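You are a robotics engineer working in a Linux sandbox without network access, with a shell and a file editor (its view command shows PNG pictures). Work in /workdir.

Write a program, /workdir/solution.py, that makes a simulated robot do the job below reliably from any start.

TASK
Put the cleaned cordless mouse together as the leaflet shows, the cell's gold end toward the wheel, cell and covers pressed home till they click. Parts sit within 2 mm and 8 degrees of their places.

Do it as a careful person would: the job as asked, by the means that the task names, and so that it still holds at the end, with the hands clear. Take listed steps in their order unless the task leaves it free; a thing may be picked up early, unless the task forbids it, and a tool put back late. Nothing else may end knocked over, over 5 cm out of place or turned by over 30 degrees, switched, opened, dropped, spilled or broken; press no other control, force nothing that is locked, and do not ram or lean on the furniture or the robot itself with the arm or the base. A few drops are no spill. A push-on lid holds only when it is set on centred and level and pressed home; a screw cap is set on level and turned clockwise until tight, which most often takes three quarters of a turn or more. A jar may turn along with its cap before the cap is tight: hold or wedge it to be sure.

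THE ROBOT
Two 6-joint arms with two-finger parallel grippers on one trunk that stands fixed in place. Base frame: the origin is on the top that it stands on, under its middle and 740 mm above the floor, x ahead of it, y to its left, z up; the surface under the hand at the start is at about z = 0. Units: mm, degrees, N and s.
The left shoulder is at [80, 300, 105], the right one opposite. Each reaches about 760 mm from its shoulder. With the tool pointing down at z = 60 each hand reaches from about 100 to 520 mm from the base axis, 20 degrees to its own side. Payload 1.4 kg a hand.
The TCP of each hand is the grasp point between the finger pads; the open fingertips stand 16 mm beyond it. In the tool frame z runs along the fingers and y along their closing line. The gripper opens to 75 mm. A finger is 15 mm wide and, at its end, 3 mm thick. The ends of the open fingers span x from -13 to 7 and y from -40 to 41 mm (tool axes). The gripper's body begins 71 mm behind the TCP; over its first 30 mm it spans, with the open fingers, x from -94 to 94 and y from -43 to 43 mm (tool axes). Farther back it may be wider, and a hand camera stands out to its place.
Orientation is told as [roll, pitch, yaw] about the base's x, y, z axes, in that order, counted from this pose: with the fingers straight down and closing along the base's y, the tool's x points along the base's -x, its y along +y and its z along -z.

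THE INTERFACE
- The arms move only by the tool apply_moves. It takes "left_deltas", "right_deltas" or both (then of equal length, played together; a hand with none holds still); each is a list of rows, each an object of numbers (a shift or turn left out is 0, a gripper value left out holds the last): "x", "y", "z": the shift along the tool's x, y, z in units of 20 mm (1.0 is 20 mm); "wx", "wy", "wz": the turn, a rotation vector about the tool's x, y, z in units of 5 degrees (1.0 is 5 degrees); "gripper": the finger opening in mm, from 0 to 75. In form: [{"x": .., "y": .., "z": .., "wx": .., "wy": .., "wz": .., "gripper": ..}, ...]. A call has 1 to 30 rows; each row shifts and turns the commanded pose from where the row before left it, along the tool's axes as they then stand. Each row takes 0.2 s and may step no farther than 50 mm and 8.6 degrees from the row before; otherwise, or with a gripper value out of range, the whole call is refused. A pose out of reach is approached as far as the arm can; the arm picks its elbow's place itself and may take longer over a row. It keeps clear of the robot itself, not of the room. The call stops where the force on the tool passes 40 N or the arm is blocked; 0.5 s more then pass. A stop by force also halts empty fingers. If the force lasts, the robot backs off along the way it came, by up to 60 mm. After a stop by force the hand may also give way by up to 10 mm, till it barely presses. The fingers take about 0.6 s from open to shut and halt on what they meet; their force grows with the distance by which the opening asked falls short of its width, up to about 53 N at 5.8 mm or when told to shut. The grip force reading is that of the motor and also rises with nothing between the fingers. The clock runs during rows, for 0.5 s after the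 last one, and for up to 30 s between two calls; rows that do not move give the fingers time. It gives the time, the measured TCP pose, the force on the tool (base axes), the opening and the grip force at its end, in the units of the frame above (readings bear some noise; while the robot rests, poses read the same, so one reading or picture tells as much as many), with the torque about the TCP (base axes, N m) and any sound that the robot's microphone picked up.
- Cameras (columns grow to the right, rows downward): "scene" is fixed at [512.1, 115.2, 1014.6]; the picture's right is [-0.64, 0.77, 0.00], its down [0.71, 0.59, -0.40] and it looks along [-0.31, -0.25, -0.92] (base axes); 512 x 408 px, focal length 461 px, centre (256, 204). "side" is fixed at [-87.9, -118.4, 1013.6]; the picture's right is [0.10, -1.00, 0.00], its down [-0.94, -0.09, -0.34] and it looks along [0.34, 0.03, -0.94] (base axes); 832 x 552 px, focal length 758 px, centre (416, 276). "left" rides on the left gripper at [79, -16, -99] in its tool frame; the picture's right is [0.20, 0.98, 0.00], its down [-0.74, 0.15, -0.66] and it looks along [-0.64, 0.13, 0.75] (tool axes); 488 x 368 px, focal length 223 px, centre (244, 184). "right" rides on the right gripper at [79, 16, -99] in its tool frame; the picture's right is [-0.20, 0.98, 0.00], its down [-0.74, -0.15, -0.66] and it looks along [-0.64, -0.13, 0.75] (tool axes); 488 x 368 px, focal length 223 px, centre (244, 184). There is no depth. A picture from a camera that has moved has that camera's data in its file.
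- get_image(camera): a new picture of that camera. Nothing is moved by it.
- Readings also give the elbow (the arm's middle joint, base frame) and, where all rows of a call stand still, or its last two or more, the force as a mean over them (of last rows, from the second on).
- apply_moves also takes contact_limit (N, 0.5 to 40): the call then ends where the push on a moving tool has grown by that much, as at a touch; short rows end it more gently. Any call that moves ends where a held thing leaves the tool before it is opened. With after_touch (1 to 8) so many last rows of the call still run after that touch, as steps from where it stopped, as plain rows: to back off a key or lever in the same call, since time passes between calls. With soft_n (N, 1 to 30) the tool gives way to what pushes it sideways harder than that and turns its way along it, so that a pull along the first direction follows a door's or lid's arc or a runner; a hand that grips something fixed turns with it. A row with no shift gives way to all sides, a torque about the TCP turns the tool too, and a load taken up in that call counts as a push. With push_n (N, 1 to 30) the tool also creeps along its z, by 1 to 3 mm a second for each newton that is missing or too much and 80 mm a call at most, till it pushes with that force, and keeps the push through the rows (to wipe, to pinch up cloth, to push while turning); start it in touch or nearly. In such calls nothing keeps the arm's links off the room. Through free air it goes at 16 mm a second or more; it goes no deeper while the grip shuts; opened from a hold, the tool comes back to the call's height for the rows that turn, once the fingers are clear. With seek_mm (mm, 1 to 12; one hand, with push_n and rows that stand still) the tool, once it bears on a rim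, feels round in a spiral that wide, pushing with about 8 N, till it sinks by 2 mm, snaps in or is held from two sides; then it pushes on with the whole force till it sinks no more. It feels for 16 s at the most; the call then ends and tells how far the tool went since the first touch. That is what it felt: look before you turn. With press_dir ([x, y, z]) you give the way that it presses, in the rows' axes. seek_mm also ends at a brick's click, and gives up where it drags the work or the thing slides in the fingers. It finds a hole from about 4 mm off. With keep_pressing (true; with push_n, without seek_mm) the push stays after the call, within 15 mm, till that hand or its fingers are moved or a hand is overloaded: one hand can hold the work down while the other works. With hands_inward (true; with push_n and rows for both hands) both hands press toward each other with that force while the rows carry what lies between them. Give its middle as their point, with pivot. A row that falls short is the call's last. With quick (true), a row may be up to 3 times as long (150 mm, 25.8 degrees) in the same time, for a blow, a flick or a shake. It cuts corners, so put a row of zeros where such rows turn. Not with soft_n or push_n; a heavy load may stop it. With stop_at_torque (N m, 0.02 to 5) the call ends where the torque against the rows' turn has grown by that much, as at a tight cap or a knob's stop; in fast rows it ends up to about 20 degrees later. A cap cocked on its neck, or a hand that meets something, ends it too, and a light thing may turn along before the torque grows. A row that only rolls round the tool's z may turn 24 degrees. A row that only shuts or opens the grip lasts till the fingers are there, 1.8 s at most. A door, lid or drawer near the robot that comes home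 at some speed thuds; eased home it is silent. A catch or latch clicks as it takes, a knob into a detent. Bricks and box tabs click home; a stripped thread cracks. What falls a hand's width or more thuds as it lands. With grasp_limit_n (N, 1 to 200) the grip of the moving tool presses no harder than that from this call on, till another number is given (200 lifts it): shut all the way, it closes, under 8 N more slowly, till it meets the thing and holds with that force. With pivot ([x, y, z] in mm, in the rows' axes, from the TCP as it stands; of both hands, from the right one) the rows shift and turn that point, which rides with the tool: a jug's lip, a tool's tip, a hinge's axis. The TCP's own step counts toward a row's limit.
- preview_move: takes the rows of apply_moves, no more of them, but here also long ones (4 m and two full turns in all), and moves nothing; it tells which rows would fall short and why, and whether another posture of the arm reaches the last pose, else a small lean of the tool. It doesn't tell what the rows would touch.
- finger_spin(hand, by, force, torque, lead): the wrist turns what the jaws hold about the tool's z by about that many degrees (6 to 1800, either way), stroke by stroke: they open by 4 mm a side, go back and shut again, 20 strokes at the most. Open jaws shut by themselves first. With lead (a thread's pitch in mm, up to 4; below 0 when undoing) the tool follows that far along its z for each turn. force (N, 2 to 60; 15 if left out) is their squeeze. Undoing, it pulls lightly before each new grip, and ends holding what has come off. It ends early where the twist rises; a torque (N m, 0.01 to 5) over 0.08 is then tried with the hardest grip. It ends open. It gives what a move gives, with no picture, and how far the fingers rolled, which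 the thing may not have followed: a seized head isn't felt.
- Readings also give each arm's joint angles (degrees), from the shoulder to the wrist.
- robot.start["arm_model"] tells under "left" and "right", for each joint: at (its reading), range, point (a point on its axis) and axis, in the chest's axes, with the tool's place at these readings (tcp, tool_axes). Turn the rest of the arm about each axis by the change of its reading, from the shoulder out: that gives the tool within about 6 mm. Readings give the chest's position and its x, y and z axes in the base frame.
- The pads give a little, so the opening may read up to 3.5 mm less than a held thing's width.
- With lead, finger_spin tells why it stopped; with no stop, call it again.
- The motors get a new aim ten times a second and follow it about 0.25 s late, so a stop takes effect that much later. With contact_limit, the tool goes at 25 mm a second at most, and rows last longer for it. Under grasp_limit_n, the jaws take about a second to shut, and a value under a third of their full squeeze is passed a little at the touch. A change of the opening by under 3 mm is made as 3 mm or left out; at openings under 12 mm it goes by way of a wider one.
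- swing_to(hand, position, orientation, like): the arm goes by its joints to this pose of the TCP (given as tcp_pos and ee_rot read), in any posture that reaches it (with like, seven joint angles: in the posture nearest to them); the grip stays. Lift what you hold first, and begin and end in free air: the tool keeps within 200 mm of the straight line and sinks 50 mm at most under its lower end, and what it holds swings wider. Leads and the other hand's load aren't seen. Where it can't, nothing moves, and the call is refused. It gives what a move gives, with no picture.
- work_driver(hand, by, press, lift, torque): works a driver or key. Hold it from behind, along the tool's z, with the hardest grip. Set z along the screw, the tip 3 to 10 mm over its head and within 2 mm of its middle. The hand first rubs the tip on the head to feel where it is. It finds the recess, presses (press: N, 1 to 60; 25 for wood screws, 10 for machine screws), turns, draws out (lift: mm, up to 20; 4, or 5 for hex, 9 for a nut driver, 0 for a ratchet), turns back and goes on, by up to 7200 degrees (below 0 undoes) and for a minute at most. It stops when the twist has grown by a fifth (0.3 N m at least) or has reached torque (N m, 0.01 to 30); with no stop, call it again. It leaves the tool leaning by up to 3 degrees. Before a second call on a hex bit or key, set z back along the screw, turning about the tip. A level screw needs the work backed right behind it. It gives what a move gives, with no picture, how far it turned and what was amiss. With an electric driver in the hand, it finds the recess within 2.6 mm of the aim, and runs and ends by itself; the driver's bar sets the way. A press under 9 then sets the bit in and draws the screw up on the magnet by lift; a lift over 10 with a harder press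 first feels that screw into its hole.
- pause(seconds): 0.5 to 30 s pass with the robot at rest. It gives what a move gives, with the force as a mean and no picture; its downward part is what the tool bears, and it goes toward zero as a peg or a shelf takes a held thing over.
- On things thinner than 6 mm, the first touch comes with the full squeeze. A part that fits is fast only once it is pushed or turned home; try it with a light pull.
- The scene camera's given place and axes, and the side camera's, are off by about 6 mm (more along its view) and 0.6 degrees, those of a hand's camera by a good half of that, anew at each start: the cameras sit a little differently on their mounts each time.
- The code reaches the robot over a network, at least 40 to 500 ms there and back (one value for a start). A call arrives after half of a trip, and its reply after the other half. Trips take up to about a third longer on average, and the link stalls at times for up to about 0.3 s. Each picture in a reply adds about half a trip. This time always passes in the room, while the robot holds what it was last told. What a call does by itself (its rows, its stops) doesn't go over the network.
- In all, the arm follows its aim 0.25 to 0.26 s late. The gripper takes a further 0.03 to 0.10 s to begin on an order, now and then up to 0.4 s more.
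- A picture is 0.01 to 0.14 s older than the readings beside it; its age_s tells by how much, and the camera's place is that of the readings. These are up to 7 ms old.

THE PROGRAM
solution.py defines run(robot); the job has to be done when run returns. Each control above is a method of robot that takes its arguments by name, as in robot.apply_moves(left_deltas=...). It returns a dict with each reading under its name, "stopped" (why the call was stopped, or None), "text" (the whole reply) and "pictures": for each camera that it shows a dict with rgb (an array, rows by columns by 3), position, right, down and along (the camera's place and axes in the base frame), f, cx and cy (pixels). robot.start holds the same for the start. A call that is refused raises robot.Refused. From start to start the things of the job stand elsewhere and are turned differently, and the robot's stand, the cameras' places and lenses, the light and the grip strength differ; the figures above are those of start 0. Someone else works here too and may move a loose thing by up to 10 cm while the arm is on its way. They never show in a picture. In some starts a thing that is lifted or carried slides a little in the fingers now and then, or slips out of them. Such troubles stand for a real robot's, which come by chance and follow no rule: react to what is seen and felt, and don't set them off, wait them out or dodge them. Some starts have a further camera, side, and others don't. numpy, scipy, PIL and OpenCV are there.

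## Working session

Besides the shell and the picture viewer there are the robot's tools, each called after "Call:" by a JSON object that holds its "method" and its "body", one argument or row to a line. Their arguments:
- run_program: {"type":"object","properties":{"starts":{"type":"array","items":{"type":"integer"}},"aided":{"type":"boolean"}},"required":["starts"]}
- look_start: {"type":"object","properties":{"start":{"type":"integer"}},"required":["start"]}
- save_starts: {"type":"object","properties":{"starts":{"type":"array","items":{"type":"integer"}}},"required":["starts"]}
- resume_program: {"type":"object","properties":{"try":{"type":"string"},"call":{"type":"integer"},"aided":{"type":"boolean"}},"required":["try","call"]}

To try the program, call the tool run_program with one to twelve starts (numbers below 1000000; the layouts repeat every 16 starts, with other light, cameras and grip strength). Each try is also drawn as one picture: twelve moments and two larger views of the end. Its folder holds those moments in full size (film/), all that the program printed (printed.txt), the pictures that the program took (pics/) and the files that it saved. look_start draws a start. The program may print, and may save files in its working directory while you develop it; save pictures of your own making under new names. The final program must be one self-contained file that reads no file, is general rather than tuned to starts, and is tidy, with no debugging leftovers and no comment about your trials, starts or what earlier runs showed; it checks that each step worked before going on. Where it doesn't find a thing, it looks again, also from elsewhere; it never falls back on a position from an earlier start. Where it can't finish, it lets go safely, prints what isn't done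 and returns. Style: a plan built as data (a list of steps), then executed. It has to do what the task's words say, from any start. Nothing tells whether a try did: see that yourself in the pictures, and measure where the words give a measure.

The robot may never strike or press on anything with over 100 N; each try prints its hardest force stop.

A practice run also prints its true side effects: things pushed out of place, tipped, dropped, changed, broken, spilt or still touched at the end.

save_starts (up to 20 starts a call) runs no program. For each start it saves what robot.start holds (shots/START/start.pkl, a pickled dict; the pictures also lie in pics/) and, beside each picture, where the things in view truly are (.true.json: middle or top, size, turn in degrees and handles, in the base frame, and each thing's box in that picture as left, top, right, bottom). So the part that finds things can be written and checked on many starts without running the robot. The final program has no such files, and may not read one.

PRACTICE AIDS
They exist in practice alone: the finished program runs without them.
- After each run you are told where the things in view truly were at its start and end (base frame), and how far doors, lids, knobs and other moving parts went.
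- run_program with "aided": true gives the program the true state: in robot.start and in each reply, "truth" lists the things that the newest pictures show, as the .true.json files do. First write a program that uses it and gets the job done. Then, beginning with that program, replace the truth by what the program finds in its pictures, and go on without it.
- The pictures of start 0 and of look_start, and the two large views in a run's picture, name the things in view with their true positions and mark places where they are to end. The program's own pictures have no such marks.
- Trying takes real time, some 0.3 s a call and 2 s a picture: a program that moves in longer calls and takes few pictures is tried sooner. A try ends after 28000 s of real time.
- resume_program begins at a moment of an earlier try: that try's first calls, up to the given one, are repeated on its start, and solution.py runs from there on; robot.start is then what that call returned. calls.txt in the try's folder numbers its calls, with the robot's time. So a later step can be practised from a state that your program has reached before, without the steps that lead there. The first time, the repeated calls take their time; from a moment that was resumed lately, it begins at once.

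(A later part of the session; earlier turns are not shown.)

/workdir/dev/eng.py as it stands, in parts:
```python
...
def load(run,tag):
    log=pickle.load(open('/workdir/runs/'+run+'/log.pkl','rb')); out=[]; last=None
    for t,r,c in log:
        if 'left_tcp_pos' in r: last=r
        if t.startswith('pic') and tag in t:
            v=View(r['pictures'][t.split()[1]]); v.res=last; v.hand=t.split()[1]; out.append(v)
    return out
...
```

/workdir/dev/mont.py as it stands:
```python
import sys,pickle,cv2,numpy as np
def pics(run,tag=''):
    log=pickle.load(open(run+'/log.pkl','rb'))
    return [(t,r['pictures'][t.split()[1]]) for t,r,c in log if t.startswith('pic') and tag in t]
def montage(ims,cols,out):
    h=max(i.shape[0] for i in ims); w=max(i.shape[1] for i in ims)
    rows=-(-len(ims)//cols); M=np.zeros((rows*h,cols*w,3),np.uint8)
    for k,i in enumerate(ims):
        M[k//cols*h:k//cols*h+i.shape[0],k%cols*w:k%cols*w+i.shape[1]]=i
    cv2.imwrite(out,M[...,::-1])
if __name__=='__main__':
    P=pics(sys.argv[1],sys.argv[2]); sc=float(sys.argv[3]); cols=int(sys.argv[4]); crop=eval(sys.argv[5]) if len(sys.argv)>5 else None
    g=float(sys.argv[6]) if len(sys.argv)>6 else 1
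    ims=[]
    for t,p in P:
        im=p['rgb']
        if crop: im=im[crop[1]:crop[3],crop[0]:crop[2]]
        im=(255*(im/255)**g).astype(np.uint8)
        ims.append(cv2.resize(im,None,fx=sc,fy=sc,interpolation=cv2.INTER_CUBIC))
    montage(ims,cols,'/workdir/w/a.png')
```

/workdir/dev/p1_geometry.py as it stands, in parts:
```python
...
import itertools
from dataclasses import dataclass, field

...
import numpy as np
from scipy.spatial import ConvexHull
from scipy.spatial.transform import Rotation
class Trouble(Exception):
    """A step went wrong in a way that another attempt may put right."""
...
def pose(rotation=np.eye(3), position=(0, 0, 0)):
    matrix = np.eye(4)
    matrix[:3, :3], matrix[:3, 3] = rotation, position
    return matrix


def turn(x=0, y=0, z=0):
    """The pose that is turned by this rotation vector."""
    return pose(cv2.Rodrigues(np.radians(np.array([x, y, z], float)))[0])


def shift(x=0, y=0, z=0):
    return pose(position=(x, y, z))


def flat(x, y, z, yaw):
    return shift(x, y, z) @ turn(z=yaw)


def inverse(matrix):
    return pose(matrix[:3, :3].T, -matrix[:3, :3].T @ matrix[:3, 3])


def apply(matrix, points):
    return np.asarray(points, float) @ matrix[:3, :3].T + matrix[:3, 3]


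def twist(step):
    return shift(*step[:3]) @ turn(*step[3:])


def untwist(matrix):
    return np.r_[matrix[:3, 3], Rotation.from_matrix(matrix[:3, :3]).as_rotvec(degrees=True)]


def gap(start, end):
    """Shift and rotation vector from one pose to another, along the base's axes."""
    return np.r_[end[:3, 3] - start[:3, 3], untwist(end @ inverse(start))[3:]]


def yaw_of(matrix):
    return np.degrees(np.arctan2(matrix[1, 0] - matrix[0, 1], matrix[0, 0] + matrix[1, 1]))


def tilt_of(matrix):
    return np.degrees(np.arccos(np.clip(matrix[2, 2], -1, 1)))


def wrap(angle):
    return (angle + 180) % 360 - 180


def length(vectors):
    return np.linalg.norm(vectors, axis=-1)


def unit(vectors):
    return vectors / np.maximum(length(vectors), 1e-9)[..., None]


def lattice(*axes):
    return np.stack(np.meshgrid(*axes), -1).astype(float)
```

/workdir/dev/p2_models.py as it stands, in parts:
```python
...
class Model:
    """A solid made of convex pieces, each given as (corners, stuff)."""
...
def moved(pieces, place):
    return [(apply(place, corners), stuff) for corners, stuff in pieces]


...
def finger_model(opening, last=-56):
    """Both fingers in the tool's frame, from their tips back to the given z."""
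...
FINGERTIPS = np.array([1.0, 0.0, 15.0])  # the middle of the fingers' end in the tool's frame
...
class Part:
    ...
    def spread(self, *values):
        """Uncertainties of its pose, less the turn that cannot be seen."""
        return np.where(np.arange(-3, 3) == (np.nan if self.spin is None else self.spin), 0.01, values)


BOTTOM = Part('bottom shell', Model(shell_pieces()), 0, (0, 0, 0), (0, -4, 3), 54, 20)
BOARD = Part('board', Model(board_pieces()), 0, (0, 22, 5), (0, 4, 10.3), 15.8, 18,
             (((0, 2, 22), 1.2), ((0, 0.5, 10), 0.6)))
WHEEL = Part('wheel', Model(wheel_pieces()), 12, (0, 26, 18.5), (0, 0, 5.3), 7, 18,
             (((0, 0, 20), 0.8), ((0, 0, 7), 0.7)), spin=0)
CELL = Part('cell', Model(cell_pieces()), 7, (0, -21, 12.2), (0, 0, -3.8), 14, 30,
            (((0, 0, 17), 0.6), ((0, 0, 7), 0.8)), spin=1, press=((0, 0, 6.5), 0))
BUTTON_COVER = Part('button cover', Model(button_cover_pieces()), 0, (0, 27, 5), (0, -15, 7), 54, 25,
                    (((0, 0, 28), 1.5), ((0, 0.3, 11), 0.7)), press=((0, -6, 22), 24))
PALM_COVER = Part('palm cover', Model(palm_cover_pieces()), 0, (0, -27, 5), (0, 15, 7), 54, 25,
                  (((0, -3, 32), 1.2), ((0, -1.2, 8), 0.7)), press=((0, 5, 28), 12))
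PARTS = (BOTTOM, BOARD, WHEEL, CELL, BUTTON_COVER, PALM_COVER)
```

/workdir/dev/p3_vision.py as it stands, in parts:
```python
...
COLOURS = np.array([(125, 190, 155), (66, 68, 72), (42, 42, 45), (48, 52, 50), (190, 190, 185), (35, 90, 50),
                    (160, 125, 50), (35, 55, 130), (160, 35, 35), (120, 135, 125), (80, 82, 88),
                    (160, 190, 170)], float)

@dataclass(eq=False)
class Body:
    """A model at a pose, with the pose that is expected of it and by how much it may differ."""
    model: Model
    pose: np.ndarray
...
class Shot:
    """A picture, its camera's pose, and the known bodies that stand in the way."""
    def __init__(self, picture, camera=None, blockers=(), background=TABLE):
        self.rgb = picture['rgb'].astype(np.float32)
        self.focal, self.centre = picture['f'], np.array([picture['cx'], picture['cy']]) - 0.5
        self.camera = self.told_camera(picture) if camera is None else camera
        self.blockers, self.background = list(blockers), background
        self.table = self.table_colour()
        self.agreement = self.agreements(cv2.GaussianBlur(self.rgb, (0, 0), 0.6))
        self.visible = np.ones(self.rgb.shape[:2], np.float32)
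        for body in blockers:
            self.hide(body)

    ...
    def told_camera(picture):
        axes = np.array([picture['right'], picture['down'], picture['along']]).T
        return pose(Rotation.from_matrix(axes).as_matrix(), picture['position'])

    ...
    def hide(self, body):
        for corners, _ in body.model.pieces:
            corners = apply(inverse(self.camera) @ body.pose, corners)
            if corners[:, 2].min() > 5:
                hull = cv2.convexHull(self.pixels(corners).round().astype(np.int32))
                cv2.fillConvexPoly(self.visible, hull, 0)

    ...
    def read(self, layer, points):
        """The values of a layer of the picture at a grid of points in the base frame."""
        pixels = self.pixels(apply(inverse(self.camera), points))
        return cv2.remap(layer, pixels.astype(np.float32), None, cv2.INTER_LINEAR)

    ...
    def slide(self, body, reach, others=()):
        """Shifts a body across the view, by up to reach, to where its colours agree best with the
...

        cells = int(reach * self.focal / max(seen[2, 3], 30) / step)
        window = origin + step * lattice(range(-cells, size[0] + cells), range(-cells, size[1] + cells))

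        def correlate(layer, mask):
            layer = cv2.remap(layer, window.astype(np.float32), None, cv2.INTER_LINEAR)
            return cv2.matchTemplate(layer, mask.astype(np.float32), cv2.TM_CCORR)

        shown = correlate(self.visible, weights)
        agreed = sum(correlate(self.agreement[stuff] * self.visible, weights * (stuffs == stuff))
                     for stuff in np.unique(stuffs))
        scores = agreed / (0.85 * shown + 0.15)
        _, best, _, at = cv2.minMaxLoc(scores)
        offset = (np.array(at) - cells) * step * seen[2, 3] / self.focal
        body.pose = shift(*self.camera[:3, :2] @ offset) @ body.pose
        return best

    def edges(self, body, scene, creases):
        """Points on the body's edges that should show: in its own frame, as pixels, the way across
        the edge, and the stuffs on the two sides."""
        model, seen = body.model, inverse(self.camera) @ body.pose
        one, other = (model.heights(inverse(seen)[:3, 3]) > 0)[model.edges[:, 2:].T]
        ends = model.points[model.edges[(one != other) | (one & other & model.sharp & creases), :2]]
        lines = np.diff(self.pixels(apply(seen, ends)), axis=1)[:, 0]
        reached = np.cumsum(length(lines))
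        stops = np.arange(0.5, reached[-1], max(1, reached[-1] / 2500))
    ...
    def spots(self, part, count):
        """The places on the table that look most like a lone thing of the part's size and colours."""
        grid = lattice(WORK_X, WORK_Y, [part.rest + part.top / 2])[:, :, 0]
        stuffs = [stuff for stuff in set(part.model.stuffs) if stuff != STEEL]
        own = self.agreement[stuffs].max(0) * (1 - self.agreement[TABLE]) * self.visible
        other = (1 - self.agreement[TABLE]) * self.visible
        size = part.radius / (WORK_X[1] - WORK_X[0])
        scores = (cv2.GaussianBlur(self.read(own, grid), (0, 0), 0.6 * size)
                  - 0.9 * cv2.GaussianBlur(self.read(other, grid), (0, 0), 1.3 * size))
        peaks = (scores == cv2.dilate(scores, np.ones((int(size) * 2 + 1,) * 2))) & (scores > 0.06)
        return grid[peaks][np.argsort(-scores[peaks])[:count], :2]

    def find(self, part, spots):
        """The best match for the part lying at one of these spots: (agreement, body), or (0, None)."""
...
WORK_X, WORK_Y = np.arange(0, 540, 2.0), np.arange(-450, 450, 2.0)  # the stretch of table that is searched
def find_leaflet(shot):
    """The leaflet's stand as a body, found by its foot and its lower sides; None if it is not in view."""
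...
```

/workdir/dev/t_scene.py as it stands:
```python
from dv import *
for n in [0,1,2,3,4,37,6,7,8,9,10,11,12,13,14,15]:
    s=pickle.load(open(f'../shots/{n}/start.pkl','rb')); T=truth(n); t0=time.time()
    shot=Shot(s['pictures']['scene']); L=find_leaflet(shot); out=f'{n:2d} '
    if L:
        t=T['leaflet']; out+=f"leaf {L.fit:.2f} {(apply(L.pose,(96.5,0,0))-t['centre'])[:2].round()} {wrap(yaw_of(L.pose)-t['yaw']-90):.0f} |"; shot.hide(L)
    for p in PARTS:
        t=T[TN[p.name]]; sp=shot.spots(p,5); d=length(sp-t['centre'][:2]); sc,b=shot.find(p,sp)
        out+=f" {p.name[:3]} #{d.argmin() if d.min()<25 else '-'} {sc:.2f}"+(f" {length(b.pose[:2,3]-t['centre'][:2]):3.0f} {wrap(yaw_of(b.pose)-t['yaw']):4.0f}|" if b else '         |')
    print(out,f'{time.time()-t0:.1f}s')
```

View /workdir/w/a.png

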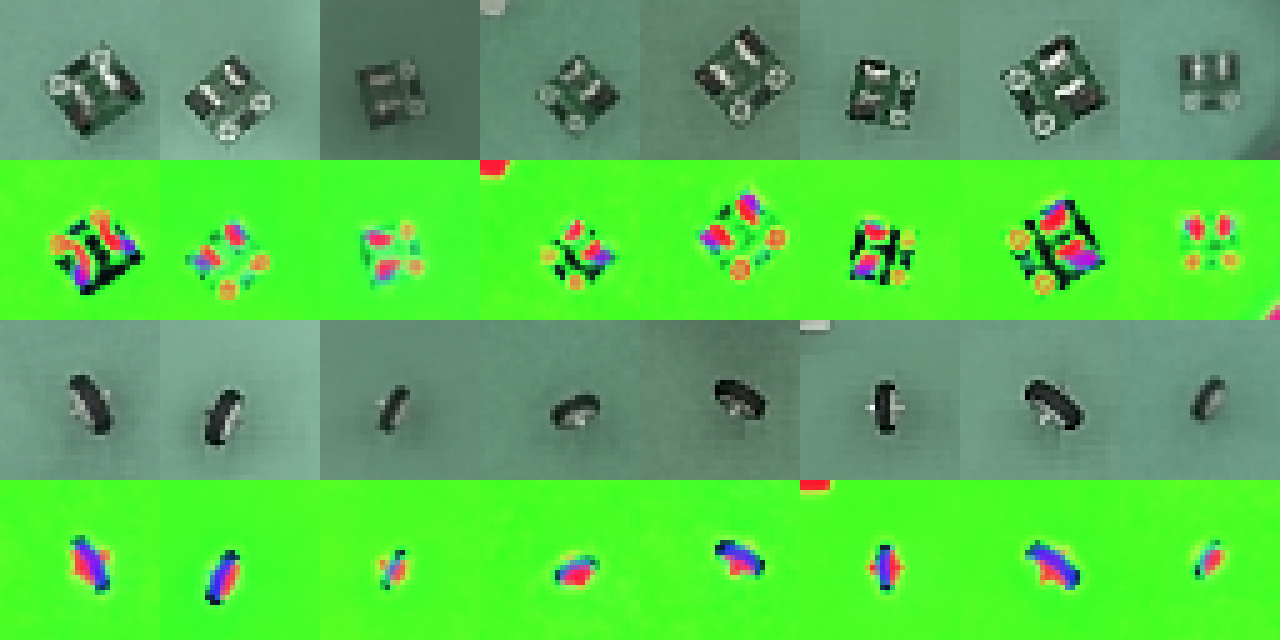

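```bash
cd /workdir/dev; export OMP_NUM_THREADS=1 OPENBLAS_NUM_THREADS=1; python3 - <<'EOF'
s=open('p3_vision.py').read()
s=s.replace('''        self.visible = np.ones''','''        grey = cv2.GaussianBlur(self.rgb.mean(2), (0, 0), 0.7)
        contrast = abs(grey / (cv2.medianBlur(grey.astype(np.uint8), 25) + 1.0) - 1)
        self.occupied = np.maximum(1 - self.agreement[TABLE], np.clip(5 * contrast - 0.5, 0, 1)).astype(np.float32)
        self.shades = ((self.rgb + 4) / self.table @ SHADES).astype(np.float32)
        self.visible = np.ones''')
s=s.replace('''

@dataclass(eq=False)
class Body''','''SHADES = np.array([(1 / 3, 1, 0), (1 / 3, -1, -1.5), (1 / 3, 0, 1.5)])  # colour to lightness and two hues
LOOKS = COLOURS / COLOURS[TABLE] @ SHADES


@dataclass(eq=False)
class Body''')
a=s.index("        shown = correlate"); b=s.index("        _, best, _, at")
s=s[:a]+'''        shown = correlate(self.visible, weights)
        agreed = sum(correlate(self.agreement[stuff] * self.visible, weights * (stuffs == stuff))
                     for stuff in np.unique(stuffs)) / (0.85 * shown + 0.15)
        area = (inside | around) / max((inside | around).sum(), 1)
        look = cv2.GaussianBlur(LOOKS[stuffs], (0, 0), 0.5 / step)
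        look -= (look * area[..., None]).sum((0, 1))
        shades, shown = self.shades * self.visible[..., None], correlate(self.visible, area) + 1e-3
        variance = correlate((self.shades * shades).sum(2), area) + correlate(self.visible, area * (look ** 2).sum(2))
        covariance = correlate(shades, look * area[..., None])
        for k in range(3):
            seen_sum, look_sum = correlate(shades[..., k], area), correlate(self.visible, area * look[..., k])
            variance -= (seen_sum ** 2 + look_sum ** 2) / shown
            covariance -= seen_sum * look_sum / shown
        alike = 2 * covariance / (variance + 0.003)
        scores = (agreed + alike) / 2
        body.parts = agreed.flat[scores.argmax()], alike.flat[scores.argmax()]
'''+s[b:]
a=s.index("        stuffs = [stuff for stuff in set"); b=s.index("        peaks = (scores == cv2")
s=s[:a]+'''        occupied = self.read(self.occupied * self.visible, grid)
        size = part.radius / (WORK_X[1] - WORK_X[0])
        radii = length(lattice(*[np.arange(-int(2.2 * size), int(2.2 * size) + 1)] * 2)) / size
        disc, ring = radii < 0.9, (radii > 1.5) & (radii < 2.2)
        scores = cv2.filter2D(occupied, -1, disc / disc.sum() - 1.5 * ring / ring.sum())
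        scores = cv2.GaussianBlur(scores, (0, 0), 0.2 * size)
'''+s[b:]
s=s.replace("& (scores > 0.06)","& (scores > 0.1)")
open('p3_vision.py','w').write(s)
s=open('t_scene.py').read()
s=s.replace("shot.spots(p,5)","shot.spots(p,7)").replace('{sc:.2f}"+(f" ','{sc:.2f}"+(f"({b.parts[0]:.1f},{b.parts[1]:.1f},{b.fit:.1f}) ')
open('t_scene.py','w').write(s)
EOF
python3 t_scene.py
```

```text
 0  bot #1 0.82(0.9,0.7,0.9)  13   -0| boa #2 0.60(0.7,0.5,0.6)  12   -1| whe #0 0.71(0.7,0.7,0.8)  10   -1| cel #- 0.00         | but #0 0.70(0.8,0.6,0.8)  10   -0| pal #1 0.79(0.8,0.7,0.9)  11    1| 16.0s
 1 leaf 0.91 [ 0. -5.] 0 | bot #1 0.85(0.9,0.8,0.9)   2   -1| boa #1 0.79(0.8,0.7,0.8)   3    0| whe #0 0.78(0.8,0.8,0.8)   2 -178| cel #2 0.79(0.9,0.8,0.7)   5   -0| but #1 0.80(0.9,0.7,0.9)   3   -0| pal #0 0.82(0.8,0.7,0.9)   5    0| 16.2s
 2 leaf 0.70 [ 7. 26.] 0 | bot #1 0.85(0.9,0.7,0.9)  10    0| boa #2 0.73(0.8,0.5,0.9)  10    0| whe #0 0.64(0.8,0.7,0.4)   9    0| cel #5 0.81(0.8,0.8,0.7)   9   -4| but #0 0.75(0.8,0.6,0.8)  10    0| pal #4 0.70(0.8,0.6,0.8)  10    1| 15.9s
 3 leaf 0.94 [-4.  5.] 0 | bot #1 0.84(0.9,0.8,0.9)   8   -1| boa #4 0.74(0.8,0.6,0.8)   7   -2| whe #2 0.71(0.7,0.8,0.7)   7   -2| cel #6 0.77(0.8,0.8,0.6)   8   -2| but #1 0.83(0.8,0.8,0.9)   9   -1| pal #0 0.85(0.9,0.9,0.8)   8    0| 15.3s
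 4 leaf 0.94 [-10.  12.] 0 | bot #2 0.83(0.9,0.7,0.9)  15    1| boa #6 0.75(0.9,0.5,0.9)  14    1| whe #2 0.71(0.7,0.8,0.6)  14    4| cel #6 0.74(0.8,0.7,0.7)  18    6| but #1 0.81(0.8,0.7,0.9)  16    0| pal #0 0.86(0.9,0.8,0.9)  14    1| 17.0s
37 leaf 0.95 [-0. -5.] 1 | bot #0 0.86(0.9,0.7,0.9)   6    0| boa #1 0.72(0.8,0.6,0.8)   7   -0| whe #0 0.70(0.7,0.7,0.6)   6 -175| cel #2 0.76(0.8,0.7,0.7)   6    7| but #1 0.81(0.8,0.8,0.9)   8   -0| pal #0 0.82(0.8,0.8,0.9)   6    1| 17.3s
 6 leaf 0.89 [-9. -4.] 0 | bot #2 0.88(0.9,0.8,0.9)  10    1| boa #3 0.78(0.8,0.7,0.9)  12    2| whe #2 0.75(0.7,0.8,0.7)  10 -180| cel #6 0.76(0.9,0.8,0.6)  11   -2| but #1 0.77(0.9,0.7,0.8)  11   -0| pal #0 0.86(0.9,0.8,0.9)  11   -0| 17.5s
 7 leaf 0.83 [-7. -9.] 0 | bot #1 0.81(0.9,0.7,0.8)   7   -0| boa #1 0.79(0.8,0.6,0.9)   8   -0| whe #0 0.69(0.7,0.7,0.7)   6    4| cel #3 0.77(0.8,0.8,0.7)  11   -6| but #1 0.81(0.9,0.7,0.9)   7   -0| pal #0 0.87(0.9,0.8,0.9)   9   -1| 16.8s
 8 leaf 0.93 [1. 1.] -1 | bot #1 0.84(0.9,0.7,0.9)   1   -1| boa #2 0.78(0.8,0.7,0.9)   0    0| whe #0 0.74(0.7,0.7,0.8)   0  180| cel #6 0.78(0.9,0.8,0.7)   1    2| but #1 0.83(0.8,0.8,0.9)   1   -0| pal #0 0.85(0.9,0.8,0.8)   1    1| 16.2s
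 9 leaf 0.91 [-1. -2.] 0 | bot #1 0.82(0.9,0.6,0.9)   1   -1| boa #2 0.73(0.8,0.6,0.8)   1   -1| whe #0 0.72(0.8,0.7,0.7)   1   -0| cel #5 0.81(0.9,0.8,0.8)   3   -4| but #1 0.83(0.8,0.7,0.9)   2    0| pal #0 0.85(0.9,0.8,0.9)   3    0| 16.1s
10 leaf 0.92 [1. 5.] -1 | bot #1 0.83(0.9,0.7,0.9)   6    0| boa #3 0.71(0.8,0.6,0.7)   6   -1| whe #0 0.70(0.7,0.7,0.6)   5   -1| cel #- 0.00         | but #1 0.81(0.8,0.7,0.9)   7    0| pal #0 0.80(0.8,0.8,0.8)   5   -0| 15.5s
11 leaf 0.84 [ 6. 13.] 0 | bot #0 0.82(0.9,0.7,0.8)  13    0| boa #- 0.48(0.7,0.3,0.4) 698 -121| whe #0 0.73(0.7,0.7,0.7)  13 -180| cel #4 0.79(0.9,0.8,0.7)  13    2| but #0 0.84(0.8,0.8,0.9)  13   -0| pal #5 0.74(0.8,0.7,0.8)  15    2| 16.2s
12 leaf 0.94 [-1. -3.] 0 | bot #1 0.84(0.9,0.7,0.9)   1   -0| boa #1 0.77(0.8,0.7,0.9)   2   -0| whe #1 0.77(0.8,0.7,0.8)   3   -1| cel #2 0.78(0.9,0.8,0.7)   4    4| but #1 0.77(0.8,0.6,0.9)   1    1| pal #0 0.87(0.9,0.8,0.9)   2    0| 16.9s
13 leaf 0.92 [ -7. -12.] 0 | bot #1 0.83(0.9,0.7,0.9)  13   -0| boa #2 0.73(0.8,0.7,0.7)  14   -1| whe #0 0.70(0.7,0.7,0.7)  14    2| cel #6 0.76(0.8,0.8,0.7)  14   -3| but #3 0.77(0.8,0.7,0.8)  13    0| pal #0 0.79(0.8,0.7,0.8)  10    1| 17.1s
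14 leaf 0.83 [5. 3.] 0 | bot #3 0.85(0.9,0.8,0.9)   1   -0| boa #3 0.71(0.8,0.7,0.7)   3   -1| whe #0 0.67(0.7,0.7,0.6)   3 -178| cel #4 0.82(0.8,0.8,0.8)   5   -5| but #1 0.73(0.8,0.6,0.8)   6   -0| pal #0 0.84(0.8,0.8,0.9)   5   -1| 17.0s
15 leaf 0.81 [-9. -8.] 0 | bot #- 0.49(0.8,0.4,0.2) 480 -127| boa #4 0.71(0.8,0.7,0.7)  12   -1| whe #1 0.69(0.7,0.7,0.6)  14 -172| cel #5 0.80(0.8,0.8,0.8)   9   -1| but #0 0.78(0.8,0.7,0.9)  10   -0| pal #- 0.00         | 16.9s
```

```bash
cd /workdir/dev; cat > p4_arm.py <<'EOF'
# ---------------------------------------------------------------- moving

DOWN = np.diag([-1.0, 1.0, -1.0, 1.0])                    # the tool with its fingers straight down
JOINTS = [0, 1, 3, 4, 5, 6]                               # of the seven readings, those that move
STIFFNESS = np.radians([80, 80, 80, 10, 10, 10]) * 1000   # N mm for each degree off its aim
JERK = np.array([0.12, 0.18, 0.16, 0.15, 0.13, 0.1])      # by how much a joint's slip misses its aim
SUBSETS = np.array(list(itertools.product((False, True), repeat=6)))[1:]
# Balls (x, y, z, radius) that hold the camera, the gripper's body, the wrist and the fingers.
HAND = np.array([(82, 0, -108, 36), (-8, 40, -72, 26), (-8, -40, -72, 26), (-70, 40, -72, 26), (-70, -40, -72, 26),
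                 (-44, 0, -125, 35), (-44, 0, -185, 45), (-4, 38, 4, 10), (-4, -38, 4, 10)], float)


def distance_to_rod(points, start, end):
    along = np.subtract(end, start)
    share = np.clip((points - start) @ along / (along @ along), 0, 1)
    return length(points - start - share[:, None] * along)


class Arm:
    """One arm with its gripper and camera. Its joints stick and slip, so each is aimed past its goal
    by the lag that it has lately shown in that direction."""

    def __init__(self, robot, side):
        self.robot, self.side = robot, side
        self.outward = 1 if side == 'left' else -1
        model = robot.start['arm_model'][side]
        chest = np.array(robot.start['chest position'])
        self.zero, self.limits = np.array(model['at'])[JOINTS], np.array(model['range'])[JOINTS]
        self.points, self.axes = np.array(model['point'])[JOINTS] + chest, unit(np.array(model['axis'])[JOINTS])
        self.flange = pose(Rotation.from_matrix(np.transpose(model['tool_axes'])).as_matrix(), model['tcp'] + chest)
        self.joints = self.zero
        self.note(robot.start)
        self.aim = self.tool
        self.lag = np.array([[0.45, 1.15, 0.75, 0.75, 0.8, 0.8], [-0.45, -1.65, -0.7, -1.1, -0.8, -0.9]])
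        self.mount = inverse(self.tool) @ Shot.told_camera(robot.start['pictures'][side])
        self.parked = False
        self.held = self.in_hand = None  # the part in the fingers and its pose in the tool's frame
        self.sounds = ''

    def chain(self, joints):
        """The tool's pose, and a point and the direction of each joint's axis."""
        link, points, axes = np.eye(4), [], []
        for point, axis, angle in zip(self.points, self.axes, joints - self.zero):
            points.append(apply(link, point))
            axes.append(link[:3, :3] @ axis)
            step = turn(*axis * angle)
            step[:3, 3] = point - step[:3, :3] @ point
            link = link @ step
        return link @ self.flange, np.array(points), np.array(axes)

    def tool_at(self, joints):
        return self.chain(joints)[0]

    def jacobian(self, joints):
        """The tool's pose, and its shift and turn for a degree of each joint."""
        tool, points, axes = self.chain(joints)
        return tool, np.vstack([np.radians(np.cross(axes, tool[:3, 3] - points)).T, axes.T])

    def solve(self, goal, joints=None):
        """The joint angles for a pose of the tool, or None."""
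        if joints is None:
            x, y, _ = apply(goal, (-44, 0, -166)) - self.points[0]
            heading = np.degrees(np.arctan2(y, x))
            joints = self.zero.copy()
            joints[0] = heading * self.axes[0, 2]
            joints[5] = wrap(yaw_of(goal @ DOWN) - heading) * np.sign(self.axes[5, 2])
        for _ in range(20):
            tool, jacobian = self.jacobian(joints)
            error = gap(tool, goal)
            if length(error) < 0.01:
                return joints
            step = np.linalg.solve(jacobian.T @ jacobian + 0.002 * np.eye(6), jacobian.T @ error)
            joints = joints + step * min(1, 25 / abs(step).max())
        return None

    def margin(self, joints):
        """How far the joints are from the ends of their ranges."""
        return -np.inf if joints is None else min(*joints - self.limits[:, 0], *self.limits[:, 1] - joints)

    def clearance(self, joints, leaflet):
        """The room between the hand and the table or leaflet, and between the hand and the robot."""
        tool, points, _ = self.chain(joints)
        centres = np.vstack([apply(tool, HAND[:, :3]), points[3], (points[2] + points[3]) / 2])
        radii = np.r_[HAND[:, 3], 50, 45]
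        room = (centres[:7, 2] - radii[:7]).min() - 10
        if leaflet is not None:
            outside = apply(inverse(leaflet.pose), centres) @ LEAFLET.planes[:, :3].T + LEAFLET.planes[:, 3]
            room = min(room, (outside.max(1) - radii).min())
        base = self.points[0] * (1, 1, 0)
        rods = [((0, 0, 0), (-20, 0, 600), 22), ((0, 0, 0), (0, 0, 20), 52),
                (base, base + (0, 0, 105), 55), (points[1], points[2], 45)]
        return room, min((distance_to_rod(centres, *rod[:2]) - rod[2] - radii)[:9].min() for rod in rods)

    def note(self, reply):
        rotation = Rotation.from_euler('xyz', reply[self.side + '_ee_rot'], degrees=True).as_matrix()
        self.tool = pose(rotation, reply[self.side + '_tcp_pos']) @ DOWN
        read = np.array(reply[self.side + '_joint angles'])[JOINTS]
        solved = self.solve(self.tool, read)
        self.joints = read if solved is None else solved
        self.opening = reply[self.side + '_grip_width']

    @staticmethod
    def row(start, end):
        step = untwist(inverse(start) @ end) / (20, 20, 20, 5, 5, 5)
        return dict(zip(('x', 'y', 'z', 'wx', 'wy', 'wz'), map(float, step)))

    def send(self, rows, **options):
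        for first in range(0, len(rows), 30):
            reply = self.robot.apply_moves(**{self.side + '_deltas': rows[first:first + 30]}, **options)
            self.note(reply)
            self.sounds += ' '.join(line for line in reply['text'].splitlines() if 'click' in line)
            if reply['stopped'] or 'out of reach' in reply['text']:
                self.regain()
                raise Trouble(f"the {self.side} arm was stopped ({reply['stopped'] or 'out of reach'})")

    def regain(self):
        """After a stop the arm's aim is not known: lifts the hand and sets the aim anew."""
        up = self.row(self.tool, shift(z=12) @ self.tool)
        self.note(self.robot.apply_moves(**{self.side + '_deltas': [up] * 4 + [{}]}))
        self.aim = self.tool
        angles = Rotation.from_matrix((self.aim @ DOWN)[:3, :3]).as_euler('xyz', degrees=True)
        try:
            self.robot.swing_to(hand=self.side, position=self.aim[:3, 3].tolist(), orientation=angles.tolist(),
                                like=np.insert(self.joints, 2, 0).tolist())
        except self.robot.Refused:
            pass
        self.note(self.robot.pause(seconds=1))

    def play(self, aims, opening=None):
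        """Gives the motors these joint angles, one after the other."""
        rows = []
        for joints in aims:
            start, goal = self.aim, self.tool_at(joints)
            whole = untwist(inverse(start) @ goal)
            count = 1 + int(max(length(whole[:3]) / 48, length(whole[3:]) / 8.3))
            for k in range(1, count + 1):
                step = start @ twist(whole * k / count)
                rows.append(self.row(self.aim, step))
                self.aim = step
        if opening is not None:
            rows[0]['gripper'] = float(opening)
        self.send(rows + [{}])

    def follow(self, path, opening=None, touching=False):
        """Takes the joints along a path, with their lag made up for."""
        before, lead, aims = self.joints, self.lag.mean(0), []
        way = np.zeros(6)
        for joints in path:
            way = np.where(abs(joints - before) > 0.01, np.sign(joints - before), way)
            lead = np.where(way > 0, self.lag[0], np.where(way < 0, self.lag[1], lead))
            if not aims:
                aims += [before + 0.8 * lead] * 2
            aims.append(joints + lead)
            before = joints
        start = self.joints
        self.parked = False
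        self.play(aims, opening)
        if not touching:
            moving = np.flatnonzero((way != 0) & (way * (path[-1] - start) > 0))
            change = np.clip(path[-1] - self.joints, -0.8, 0.8)
            self.lag[(way[moving] < 0).astype(int), moving] += 0.45 * change[moving]
            self.lag = np.clip(self.lag, [[-0.3], [-3]], [[3], [0.3]])

    def line(self, goal, step=6):
        """The joints' path that takes the tool straight to a pose."""
        whole, joints, path = untwist(inverse(self.tool) @ goal), self.joints, []
        count = 2 + int(max(length(whole[:3]) / step, length(whole[3:]) / 4))
        for k in range(1, count + 1):
            joints = self.solve(self.tool @ twist(whole * k / count), joints)
            if self.margin(joints) < -0.5:
                raise Trouble(f'the {self.side} arm cannot reach far enough')
            path.append(joints)
        return path

    def settle(self, goal, tolerance):
        """Brings the tool to a pose within a tolerance (shifts and turns along the base's axes).
        Every joint that moves slips by chance, so the last steps are made with as few as will do."""
        if length(gap(self.tool, goal)[:3]) > 6:
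            self.follow(self.line(goal))
        for _ in range(7):
            if (abs(gap(self.tool, goal)) < tolerance).all():
                return
            effect = self.jacobian(self.joints)[1] / np.array(tolerance)[:, None]
            wanted = effect @ (self.line(goal)[-1] - self.joints)
            steps = [np.linalg.lstsq(effect * subset, wanted, rcond=None)[0] * subset for subset in SUBSETS]
            misses = [((effect @ step - wanted) ** 2).sum() + ((effect * JERK * subset) ** 2).sum()
                      for step, subset in zip(steps, SUBSETS)]
            self.follow([self.joints + steps[np.argmin(misses)]])

    def lean(self, force):
        """Pushes straight down with a force on what the tool touches, then eases off.
        Gives the height at which the tool stood under the load."""
        start = self.joints
        give = -force * self.jacobian(start)[1][2] * np.radians(1) / np.radians(STIFFNESS)
        lead = np.where(give > 0, self.lag[0], self.lag[1]) * np.minimum(abs(give), 1)
        self.play([start + lead + give * share for share in (0.15, 0.3, 0.5, 0.7, 0.85, 1, 1, 1)])
        height = self.tool[2, 3]
        self.play([self.joints + give * share for share in (0.6, 0.3, 0.1, 0)])
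        return height

    def fingers(self, opening, squeeze=200):
        self.send([{'gripper': float(opening)}] + [{}] * 3, grasp_limit_n=squeeze)

    def allows(self, path):
        """Whether the robot's own guard lets the arm take this path and move a little about its end."""
        picks = np.unique(np.linspace(0, len(path) - 1, 22).round().astype(int))
        poses = [self.aim] + [self.tool_at(path[k]) for k in picks]
        poses += [shift(*offset) @ poses[-1] for offset in ((7, 0, 0), (0, 7, 0), (-7, 0, 0), (0, -7, 0))]
        rows = [self.row(start, end) for start, end in zip(poses, poses[1:])]
        return 'would meet' not in self.robot.preview_move(**{self.side + '_deltas': rows})['text']

    def look(self, blockers=()):
        picture = self.robot.get_image(camera=self.side)['pictures'][self.side]
        fingers = Body(finger_model(self.opening), self.tool)
        return Shot(picture, self.tool @ self.mount, [fingers, *blockers])

    def calibrate(self, picture):
        """Finds where the camera sits on the hand from how it sees the open fingers."""
        shot = Shot(picture, self.mount, background=BRIGHT)
        fingers = Body(finger_model(self.opening, -40), np.eye(4), np.array([3, 3, 3, 0.2, 0.2, 0.2]), np.eye(4))
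        shot.slide(fingers, 12)
        shot.fit([fingers], (6, 5, 4, 3, 3, 3))
        if fingers.fit > 0.5:
            self.mount = inverse(fingers.pose) @ self.mount
        return fingers.fit > 0.5


EOF
cat > t_cal.py <<'EOF'
from dv import *
exec(open('p4_arm.py').read())
par,G=pickle.load(open('finger.pkl','rb')); i=8; E=[]
for f in sorted(glob.glob('../shots/*/start.pkl')):
    s=pickle.load(open(f,'rb')); R=type('R',(),dict(start=s))
    for h in('left','right'):
        a=Arm(R,h); ok=a.calibrate(s['pictures'][h]); e=untwist(a.mount@G[i]['M']); i+=1; E.append(e)
        if not ok or abs(e).max()>.5: print(f,h,ok,e)
print(np.mean(E,0),np.std(E,0))
t=time.time()
for k in range(20): q=a.solve(flat(230,0,20,k*9)@DOWN)
print(time.time()-t,q,a.clearance(q,None))
EOF
export OMP_NUM_THREADS=1 OPENBLAS_NUM_THREADS=1; python3 t_cal.py
```

```text
[-0.1   0.    0.09  0.    0.    0.  ] [0.06 0.03 0.12 0.02 0.04 0.03]
0.019214868545532227 [  67.59   17.4   108.88   53.71   90.   -103.4 ] (np.float64(55.99993420187292), np.float64(94.92202360301522))
```

```bash
cd /workdir/dev; sed -i 's|give = -force \* self.jacobian(start)\[1\]\[2\] \* np.radians(1) / np.radians(STIFFNESS)|give = -force * np.degrees(self.jacobian(start)[1][2]) / STIFFNESS|' p4_arm.py
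cat > p5_job.py <<'EOF'
# ---------------------------------------------------------------- the job

HOVER = 45                                     # height over a grip or a seat at which the hand travels
COARSE = (2.5, 2.5, 3, 3, 3, 3)
GRIPS = [(side, pitch) for pitch in (0, 12, -12, 23, -23, 33, -33) for side in (1, -1)]


def hold(point, side, pitch):
    """The tool's pose in a part's frame, with the fingertips at a point, the camera toward the
    part's nose (side 1) or tail (-1), and the hand tipped about the fingers' closing line."""
    lift = shift(z=5.5 * abs(np.sin(np.radians(pitch))))
    return lift @ flat(*point, -90 * side) @ DOWN @ turn(y=pitch) @ shift(*-FINGERTIPS)


def levelled(place):
    return flat(*place[:3, 3], yaw_of(place))


class Bench:
    """The two arms, and what is known about the things on the table."""

    def __init__(self, robot):
        self.robot = robot
        self.arms = [Arm(robot, side) for side in ('left', 'right')]
        self.places = {}                       # where each loose part was last seen
        self.fitted = {BOTTOM: np.eye(4)}      # the parts in the mouse, with their poses in the shell
        self.mouse = BOTTOM
        self.leaflet = find_leaflet(Shot(robot.start['pictures']['scene']))
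        self.taken = np.zeros((0, 2))          # points of the table on which something lies

    # ---- getting about

    def effort(self, arm, tool):
        """How awkward it is for an arm to come down to a pose of the tool; infinite if it cannot."""
        low = arm.solve(tool)
        high = arm.solve(shift(z=HOVER) @ tool, low) if arm.margin(low) > 3 else None
        margin = min(arm.margin(low), arm.margin(high))
        if margin < 3:
            return np.inf
        room, own = np.minimum(arm.clearance(low, self.leaflet), arm.clearance(high, self.leaflet))
        if room < 8 or own < -15:
            return np.inf
        return max(0, 12 - margin) + max(0, 30 - room) / 2 + max(0, 25 - own) + max(0, low[1] - 30) / 5

    def routes(self, arm, goal):
        """Joint paths to a pose that keep clear of the room, the directest first."""
        def raised(joints, height):
            tool = arm.tool_at(joints)
            for lift in np.arange(max(height - tool[2, 3], 0), 0, -10):
                higher = arm.solve(shift(z=lift) @ tool, joints)
                if arm.margin(higher) > 1:
                    return higher
            return joints

        def leg(start, end):
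            tools = [arm.tool_at(start + (end - start) * share) for share in np.linspace(0, 1, 5)]
            steps = sum(max(length(gap(a, b)[:3]) / 28, length(gap(a, b)[3:]) / 5) for a, b in zip(tools, tools[1:]))
            shares = np.linspace(0, np.pi, int(steps) + 4)[1:]
            return [start + (end - start) * (1 - np.cos(share)) / 2 for share in shares] if steps > 0.05 else []

        end = arm.solve(goal)
        if arm.margin(end) < 0:
            return
        height = 62 if arm.held else 75
        first, last = raised(arm.joints, height), raised(end, height)
        folded = [arm.solve(flat(*arm.points[0, :2], 0, 0) @ flat(radius, 0, 110, 0) @ DOWN) for radius in (250, 330)]
        detours = [[]] + [[np.r_[heading, middle[1:5], roll] for heading, roll in stops] for middle in folded
                          for stops in ([(last[0], last[5])], [(first[0], first[5]), (last[0], last[5])],
                                        [(first[0], first[5]), (0, first[5]), (0, last[5]), (last[0], last[5])])]
        least = min(12, *(arm.clearance(joints, self.leaflet)[0] - 1 for joints in (arm.joints, end)))
        for detour in detours:
            stops = [arm.joints, first, *detour, last, end]
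            path = sum((leg(a, b) for a, b in zip(stops, stops[1:])), []) + [end]
            if all(arm.clearance(joints, self.leaflet)[0] > least for joints in path):
                yield path

    def travel(self, arm, goal, opening=None, then=None):
        """Takes one hand to a pose with the other arm out of its way. Gives False if there is no
        way there, or none from there on to the pose 'then'."""
        for other in self.arms:
            if other is not arm:
                self.park(other)
        return self.go(arm, goal, opening, then)

    def go(self, arm, goal, opening=None, then=None):
        for path in self.routes(arm, goal):
            if arm.allows(path if then is None else path + [arm.solve(then, path[-1])]):
                arm.follow(path, opening)
                return True
        return False

    def park(self, arm):
        if not arm.parked:
            if not self.go(arm, flat(*arm.points[0, :2], 0, 85 * arm.outward) @ shift(230, 0, 120) @ DOWN):
                raise Trouble(f'the {arm.side} arm finds no way to its rest')
            arm.parked = True

    # ---- looking

    def survey(self):
        """Finds the loose parts, the mouse and the free table in a picture of the whole scene."""
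        for arm in self.arms:
            self.park(arm)
        shot = Shot(self.robot.get_image(camera='scene')['pictures']['scene'])
        self.leaflet = find_leaflet(shot) or self.leaflet
        grid = lattice(WORK_X[::2], WORK_Y[::2], [6])[:, :, 0]
        self.taken = grid[shot.read(1 - shot.occupied, grid) < 0.4][:, :2]
        if self.leaflet:
            shot.hide(self.leaflet)
        self.places = {}
        for part in [self.mouse] + [part for part in PARTS if part not in self.fitted]:
            score, body = shot.find(part, shot.spots(part, 7))
            note('survey', part.name, score, body and body.pose, shot=shot, bodies=[body])
            if score > 0.58:
                self.places[part] = flat(*body.pose[:2, 3], part.rest, yaw_of(body.pose))

    def spot(self, arm, part, blockers=()):
        """Looks for a part with a hand's camera, first where it is thought to be. Gives its body or None."""
        shot = arm.look(blockers)
        score, body = 0, None
        if part in self.places:
            body = Body(part.model, self.places[part], part.spread(8, 8, 5, 2, 2, 10))
            shot.slide(body, 25)
            shot.fit([body], (6, 4, 3, 2, 1.5, 1.5))
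            score = 0.7 * shot.slide(body, 0) + 0.3 * body.fit
        if score < 0.7:
            score, body = max((score, body), shot.find(part, shot.spots(part, 4)), key=lambda match: match[0])
        note('spot', part.name, score, body and body.pose, shot=shot, bodies=[body])
        if score < 0.55:
            self.places.pop(part, None)
            return None
        self.places[part] = body.pose
        return body

    def locate(self, part):
        if part not in self.places:
            self.survey()
        if part not in self.places:
            raise Trouble(f'the {part.name} was not found')
        return flat(*self.places[part][:2, 3], part.rest, yaw_of(self.places[part]))

    # ---- taking up and setting down

    def seats(self, part, mouse):
        return [mouse @ shift(*part.seat)] + [mouse @ flat(*part.seat, 180)] * (part is WHEEL)

    def grips(self, part, place, goals):
        """The ways to take a part, the easiest first: (effort, arm, side, pitch). Those that do not
        let it be put to one of the goals without a new grip come last."""
        options = []
        for arm, (side, pitch) in itertools.product(self.arms, GRIPS):
            grip = hold(part.grip, side, pitch)
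            effort = self.effort(arm, place @ grip) + abs(pitch) + 2 * arm.parked
            if effort < np.inf:
                onward = min([self.effort(arm, goal @ grip) + 3 * abs(pitch) for goal in goals] + [200])
                options.append((effort + onward, arm, side, pitch))
        return sorted(options, key=lambda option: option[0])

    def take(self, part, goals=()):
        """Takes a part up from the table. Gives the arm that holds it."""
        for _ in range(4):
            place = self.locate(part)
            for _, arm, side, pitch in self.grips(part, place, goals)[:8]:
                grip = hold(part.grip, side, pitch)
                if self.travel(arm, shift(z=HOVER + 10) @ place @ grip, min(75, part.width + 22), place @ grip):
                    break
            else:
                raise Trouble(f'no hand reaches the {part.name}')
            note('take', part.name, arm.side, side, pitch)
            body = self.spot(arm, part)
            if body is not None:
                off = gap(place, levelled(body.pose))
                if length(off[:2]) < 25 and abs(off[5]) < 15:
                    break
        else:
            raise Trouble(f'the {part.name} is not where it was seen')

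        clear = part.top - part.grip[2] + 6
        for height, tolerance in ((clear, (2.5, 2.5, 4, 3, 3, 3)), (0, (1.3, 1.3, 1.1, 2.5, 2.5, 2.5))):
            for attempt in range(4):
                goal = shift(*apply(body.pose, part.grip) + (0, 0, height)) @ turn(z=yaw_of(body.pose)) @ shift(*np.negative(part.grip)) @ grip
                note('near', gap(arm.tool, goal))
                if attempt and (abs(gap(arm.tool, goal)) < 1.3 * np.array(tolerance)).all():
                    break
                arm.settle(goal, tolerance)
                body = self.track(arm, part, body)
        arm.fingers(0, part.squeeze)
        note('gripped', arm.opening)
        if not part.width - 4.5 < arm.opening < part.width + 2.5:
            self.let_go(arm, part)
            raise Trouble(f'the grip on the {part.name} failed')
        arm.held = part
        offset = (inverse(body.pose) @ arm.tool @ inverse(grip))[:3, 3]
        arm.in_hand = inverse(grip) @ shift(0, -offset[1], -offset[2])
        self.places.pop(part)
        self.taken = self.taken[length(self.taken - place[:2, 3]) > 1.4 * part.radius + 14]
        arm.follow(arm.line(shift(z=HOVER - 10) @ arm.tool))
        return arm

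    def track(self, arm, part, body):
        """The part's body once more, after a short move of the hand."""
        shot = arm.look()
        body = Body(part.model, body.pose, part.spread(3, 3, 2, 1.5, 1.5, 3))
        score = shot.slide(body, 8)
        shot.fit([body])
        note('track', part.name, score, body.fit, untwist(inverse(body.expected) @ body.pose), shot=shot, bodies=[body])
        if body.fit < 0.3:
            self.places.pop(part, None)
            raise Trouble(f'the {part.name} was lost from view')
        self.places[part] = body.pose
        return body

    def let_go(self, arm, part):
        arm.held = None
        arm.fingers(min(75, part.width + 13))
        arm.follow(arm.line(shift(z=HOVER - 5) @ arm.tool))

    def free_places(self, part, yaws):
        """Poses on the free table within reach of both arms, with the room round each."""
        rim = part.model.points[ConvexHull(part.model.points[:, :2]).vertices]
        others = self.taken
        if part in self.places:
            others = others[length(others - self.places[part][:2, 3]) > 1.4 * part.radius + 14]
        tree = cKDTree(np.vstack([others, (0, 0)]))
        for x, y, yaw in itertools.product(range(170, 360, 20), range(-160, 161, 20), yaws):
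            place = flat(x, y, part.rest, yaw)
            room = tree.query(apply(place, np.vstack([rim, rim / 2, (0, 0, 0)]))[:, :2])[0].min()
            if room > 18:
                yield place, room

    def set_down(self, arm, places):
        """Puts what the hand holds on the table, at the first of these poses that it can reach."""
        part = arm.held
        reachable = (place for place in places if self.effort(arm, place @ inverse(arm.in_hand)) < 30)
        for place in itertools.islice(reachable, 8):
            goal = place @ inverse(arm.in_hand)
            if self.travel(arm, shift(z=HOVER) @ goal, then=goal):
                arm.follow(arm.line(shift(z=10) @ goal))
                arm.follow(arm.line(shift(z=-9) @ goal, 3), touching=True)
                self.places[part] = place
                self.let_go(arm, part)
                return
        raise Trouble(f'there is no place for the {part.name}')

    def awkwardness(self, place):
        """How badly the arms could work on the mouse if it lay there."""
        return sum(min(40, max(self.effort(arm, place @ hold((0, y, 16), side, 0)) for y in (-22, 30)))
                   for arm in self.arms for side in (1, -1))

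    # ---- the steps

    def set_out(self, part):
        """Lays the shell where both hands can work on it."""
        place = self.locate(part)
        options = [(self.awkwardness(spot) + max(0, 40 - room), spot) for spot, room in self.free_places(part, range(0, 180, 15))
                   if abs(spot[1, 3]) < 90 and abs(yaw_of(spot) - 90) < 50]
        options.sort(key=lambda option: option[0])
        note('set out', self.awkwardness(place), [(round(a), p[:2, 3], round(yaw_of(p))) for a, p in options[:3]])
        if self.awkwardness(place) < options[0][0] + 10:
            return
        places = [spot @ turn(z=yaw) for _, spot in options[:150] for yaw in (0, 180)]
        self.set_down(self.take(part, places[:2]), places)

    def fit(self, part):
        """Puts a part into its seat in the mouse."""
        arm = self.take(part, self.seats(part, self.locate(self.mouse)))
        place = self.locate(self.mouse)
        seat = min(self.seats(part, np.eye(4)), key=lambda seat: self.effort(arm, place @ seat @ inverse(arm.in_hand)))
        goal = place @ seat @ inverse(arm.in_hand)
        if self.effort(arm, goal) == np.inf or not self.travel(arm, shift(z=HOVER) @ goal, then=goal):
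            spots = sorted(self.free_places(part, range(0, 360, 30)), key=lambda option: length(option[0][:2, 3] - (240, 0)) - 2 * min(option[1], 45))
            self.set_down(arm, (spot for spot, _ in spots if min([200] + [o[0] for o in self.grips(part, spot, self.seats(part, place))]) < 40))
            raise Trouble(f'the {part.name} needs another grip')
        mouse = self.spot(arm, self.mouse, [Body(part.model, arm.tool @ arm.in_hand)])
        if mouse is None:
            raise Trouble('the mouse is not where it was seen')
        mouse = self.watch(arm, mouse, 10)
        for offset, tolerance in part.way_in:
            for attempt in range(7):
                goal = mouse.pose @ shift(*offset) @ seat @ inverse(arm.in_hand)
                off = gap(arm.tool @ arm.in_hand, goal @ arm.in_hand)
                note('station', offset, off)
                if length(off[:2]) < tolerance and abs(off[2]) < 2.5 and length(off[3:]) < 2:
                    break
                arm.settle(goal, (0.55 * tolerance, 0.55 * tolerance, 1.5, 1, 1, 0.8))
                mouse = self.watch(arm, mouse, 5)
        goal = mouse.pose @ shift(*offset[:2], -3) @ seat @ inverse(arm.in_hand)
        arm.follow(arm.line(goal, 2), touching=True)
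        mouse = self.watch(arm, mouse, 4)
        note('down', untwist(inverse(mouse.pose @ seat) @ arm.tool @ arm.in_hand), arm.sounds)
        if part.press:
            for force in (6, 15, 28):
                z = arm.tool[2, 3]
                h = arm.lean(force)
                mouse = self.watch(arm, mouse, 4)
                note('leant', force, h - z, untwist(inverse(mouse.pose @ seat) @ arm.tool @ arm.in_hand), arm.sounds)
        self.let_go(arm, part)
        shot = arm.look()
        body = Body(part.model, mouse.pose @ seat, part.spread(2, 2, 2, 4, 4, 4))
        mouse.expected = None
        shot.slide(mouse, 6, [body])
        body.pose = mouse.pose @ seat
        shot.fit([mouse, body])
        note('check', untwist(inverse(mouse.pose @ seat) @ body.pose), mouse.fit, body.fit, shot=shot, bodies=[mouse, body])
        self.fitted[part] = seat
        pieces = sum((moved(each.model.pieces, place) for each, place in self.fitted.items()), [])
        self.places.pop(self.mouse)
        self.mouse = replace(BOTTOM, name='mouse', model=Model(pieces))
        self.places[self.mouse] = mouse.pose

    def watch(self, arm, mouse, reach):
        """Measures the mouse and the part in the fingers in one picture. Gives the mouse's body."""
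        part, shot = arm.held, arm.look()
        held = Body(part.model, arm.tool @ arm.in_hand, part.spread(0.6, 2, 2, 4, 1.5, 2))
        mouse = Body(mouse.model, mouse.pose, np.array([2, 2, 2, 1, 1, 1.5]))
        held.expected, mouse.expected = held.pose, mouse.pose
        a = shot.slide(held, reach / 2, [mouse])
        b = shot.slide(mouse, reach, [held])
        shot.fit([mouse, held])
        note('watch', (a, b), (mouse.fit, held.fit), untwist(inverse(mouse.expected) @ mouse.pose), untwist(inverse(held.expected) @ held.pose), shot=shot, bodies=[mouse, held])
        arm.in_hand = inverse(arm.tool) @ held.pose
        self.places[self.mouse] = mouse.pose
        return mouse


PLAN = [(Bench.set_out, BOTTOM), (Bench.fit, BOARD), (Bench.fit, WHEEL), (Bench.fit, CELL),
        (Bench.fit, BUTTON_COVER), (Bench.fit, PALM_COVER)]


def run(robot):
    bench = Bench(robot)
    for arm in bench.arms:
        arm.calibrate(robot.start['pictures'][arm.side])
    for step, part in PLAN:
        for attempt in range(3):
            try:
                step(bench, part)
                break
            except Trouble as trouble:
                note('TROUBLE', trouble)
                if any(arm.held for arm in bench.arms):
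                    return
    for arm in bench.arms:
        bench.park(arm)
EOF
sed -i 's/from dataclasses import dataclass, field/from dataclasses import dataclass, replace/; s/from scipy.spatial import ConvexHull/from scipy.spatial import ConvexHull, cKDTree/' p1_geometry.py
cat > p9_dev.py <<'EOF'


# ---- development only
import pickle, time, traceback
CALLS, NOTES = [], []
def _fmt(a):
    if isinstance(a, np.ndarray) and a.shape == (4, 4): return f'<{a[0,3]:.1f} {a[1,3]:.1f} {a[2,3]:.1f} yaw {yaw_of(a):.1f} tilt {tilt_of(a):.1f}>'
    if isinstance(a, np.ndarray): return '[' + ' '.join(f'{x:.1f}' for x in a.ravel()) + ']'
    if isinstance(a, (float, np.floating)): return f'{a:.2f}'
    if isinstance(a, (tuple, list)): return '(' + ' '.join(map(_fmt, a)) + ')'
    return str(a)
def note(*args, shot=None, bodies=()):
    text = f'{len(CALLS)} ' + ' '.join(map(_fmt, args))
    entry = dict(text=text, call=len(CALLS), kind=args[0])
    if shot is not None:
        pic = max([i for i, c in enumerate(CALLS) if c[0] == 'get_image'], default=None)
        pack = lambda bs: [(b.model.pieces, b.pose.copy(), b.spread, b.expected) for b in bs if b is not None]
        entry.update(pic=pic, camera=shot.camera, blockers=pack(shot.blockers), bodies=pack(bodies))
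    NOTES.append(entry)
class Recorder:
    def __init__(self, robot): self._r = robot; self.start = robot.start; self.Refused = robot.Refused
    def __getattr__(self, name):
        def call(**kw):
            try: reply = getattr(self._r, name)(**kw)
            except self._r.Refused as e:
                CALLS.append((name, kw, ('refused', str(e)))); raise
            CALLS.append((name, kw, reply)); return reply
        return call
_run = run
def run(robot):
    t = time.process_time()
    try: _run(Recorder(robot))
    except Exception: note('CRASH', traceback.format_exc()); print(traceback.format_exc()[-600:])
    note('cpu', time.process_time() - t)
    open('notes.txt', 'w').write('\n'.join(n['text'] for n in NOTES) + '\n')
    pickle.dump((robot.start, CALLS, NOTES), open('log.pkl', 'wb'))
EOF
cat > build.sh <<'EOF'
#!/bin/bash
cd /workdir/dev; cat p1_geometry.py p2_models.py p3_vision.py p4_arm.py p5_job.py p9_dev.py > ../solution.py; python3 -m py_compile ../solution.py && rm -rf ../__pycache__; wc -l ../solution.py; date
EOF
chmod +x build.sh; ./build.sh
```

```text
1154 ../solution.py
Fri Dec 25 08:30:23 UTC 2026
```

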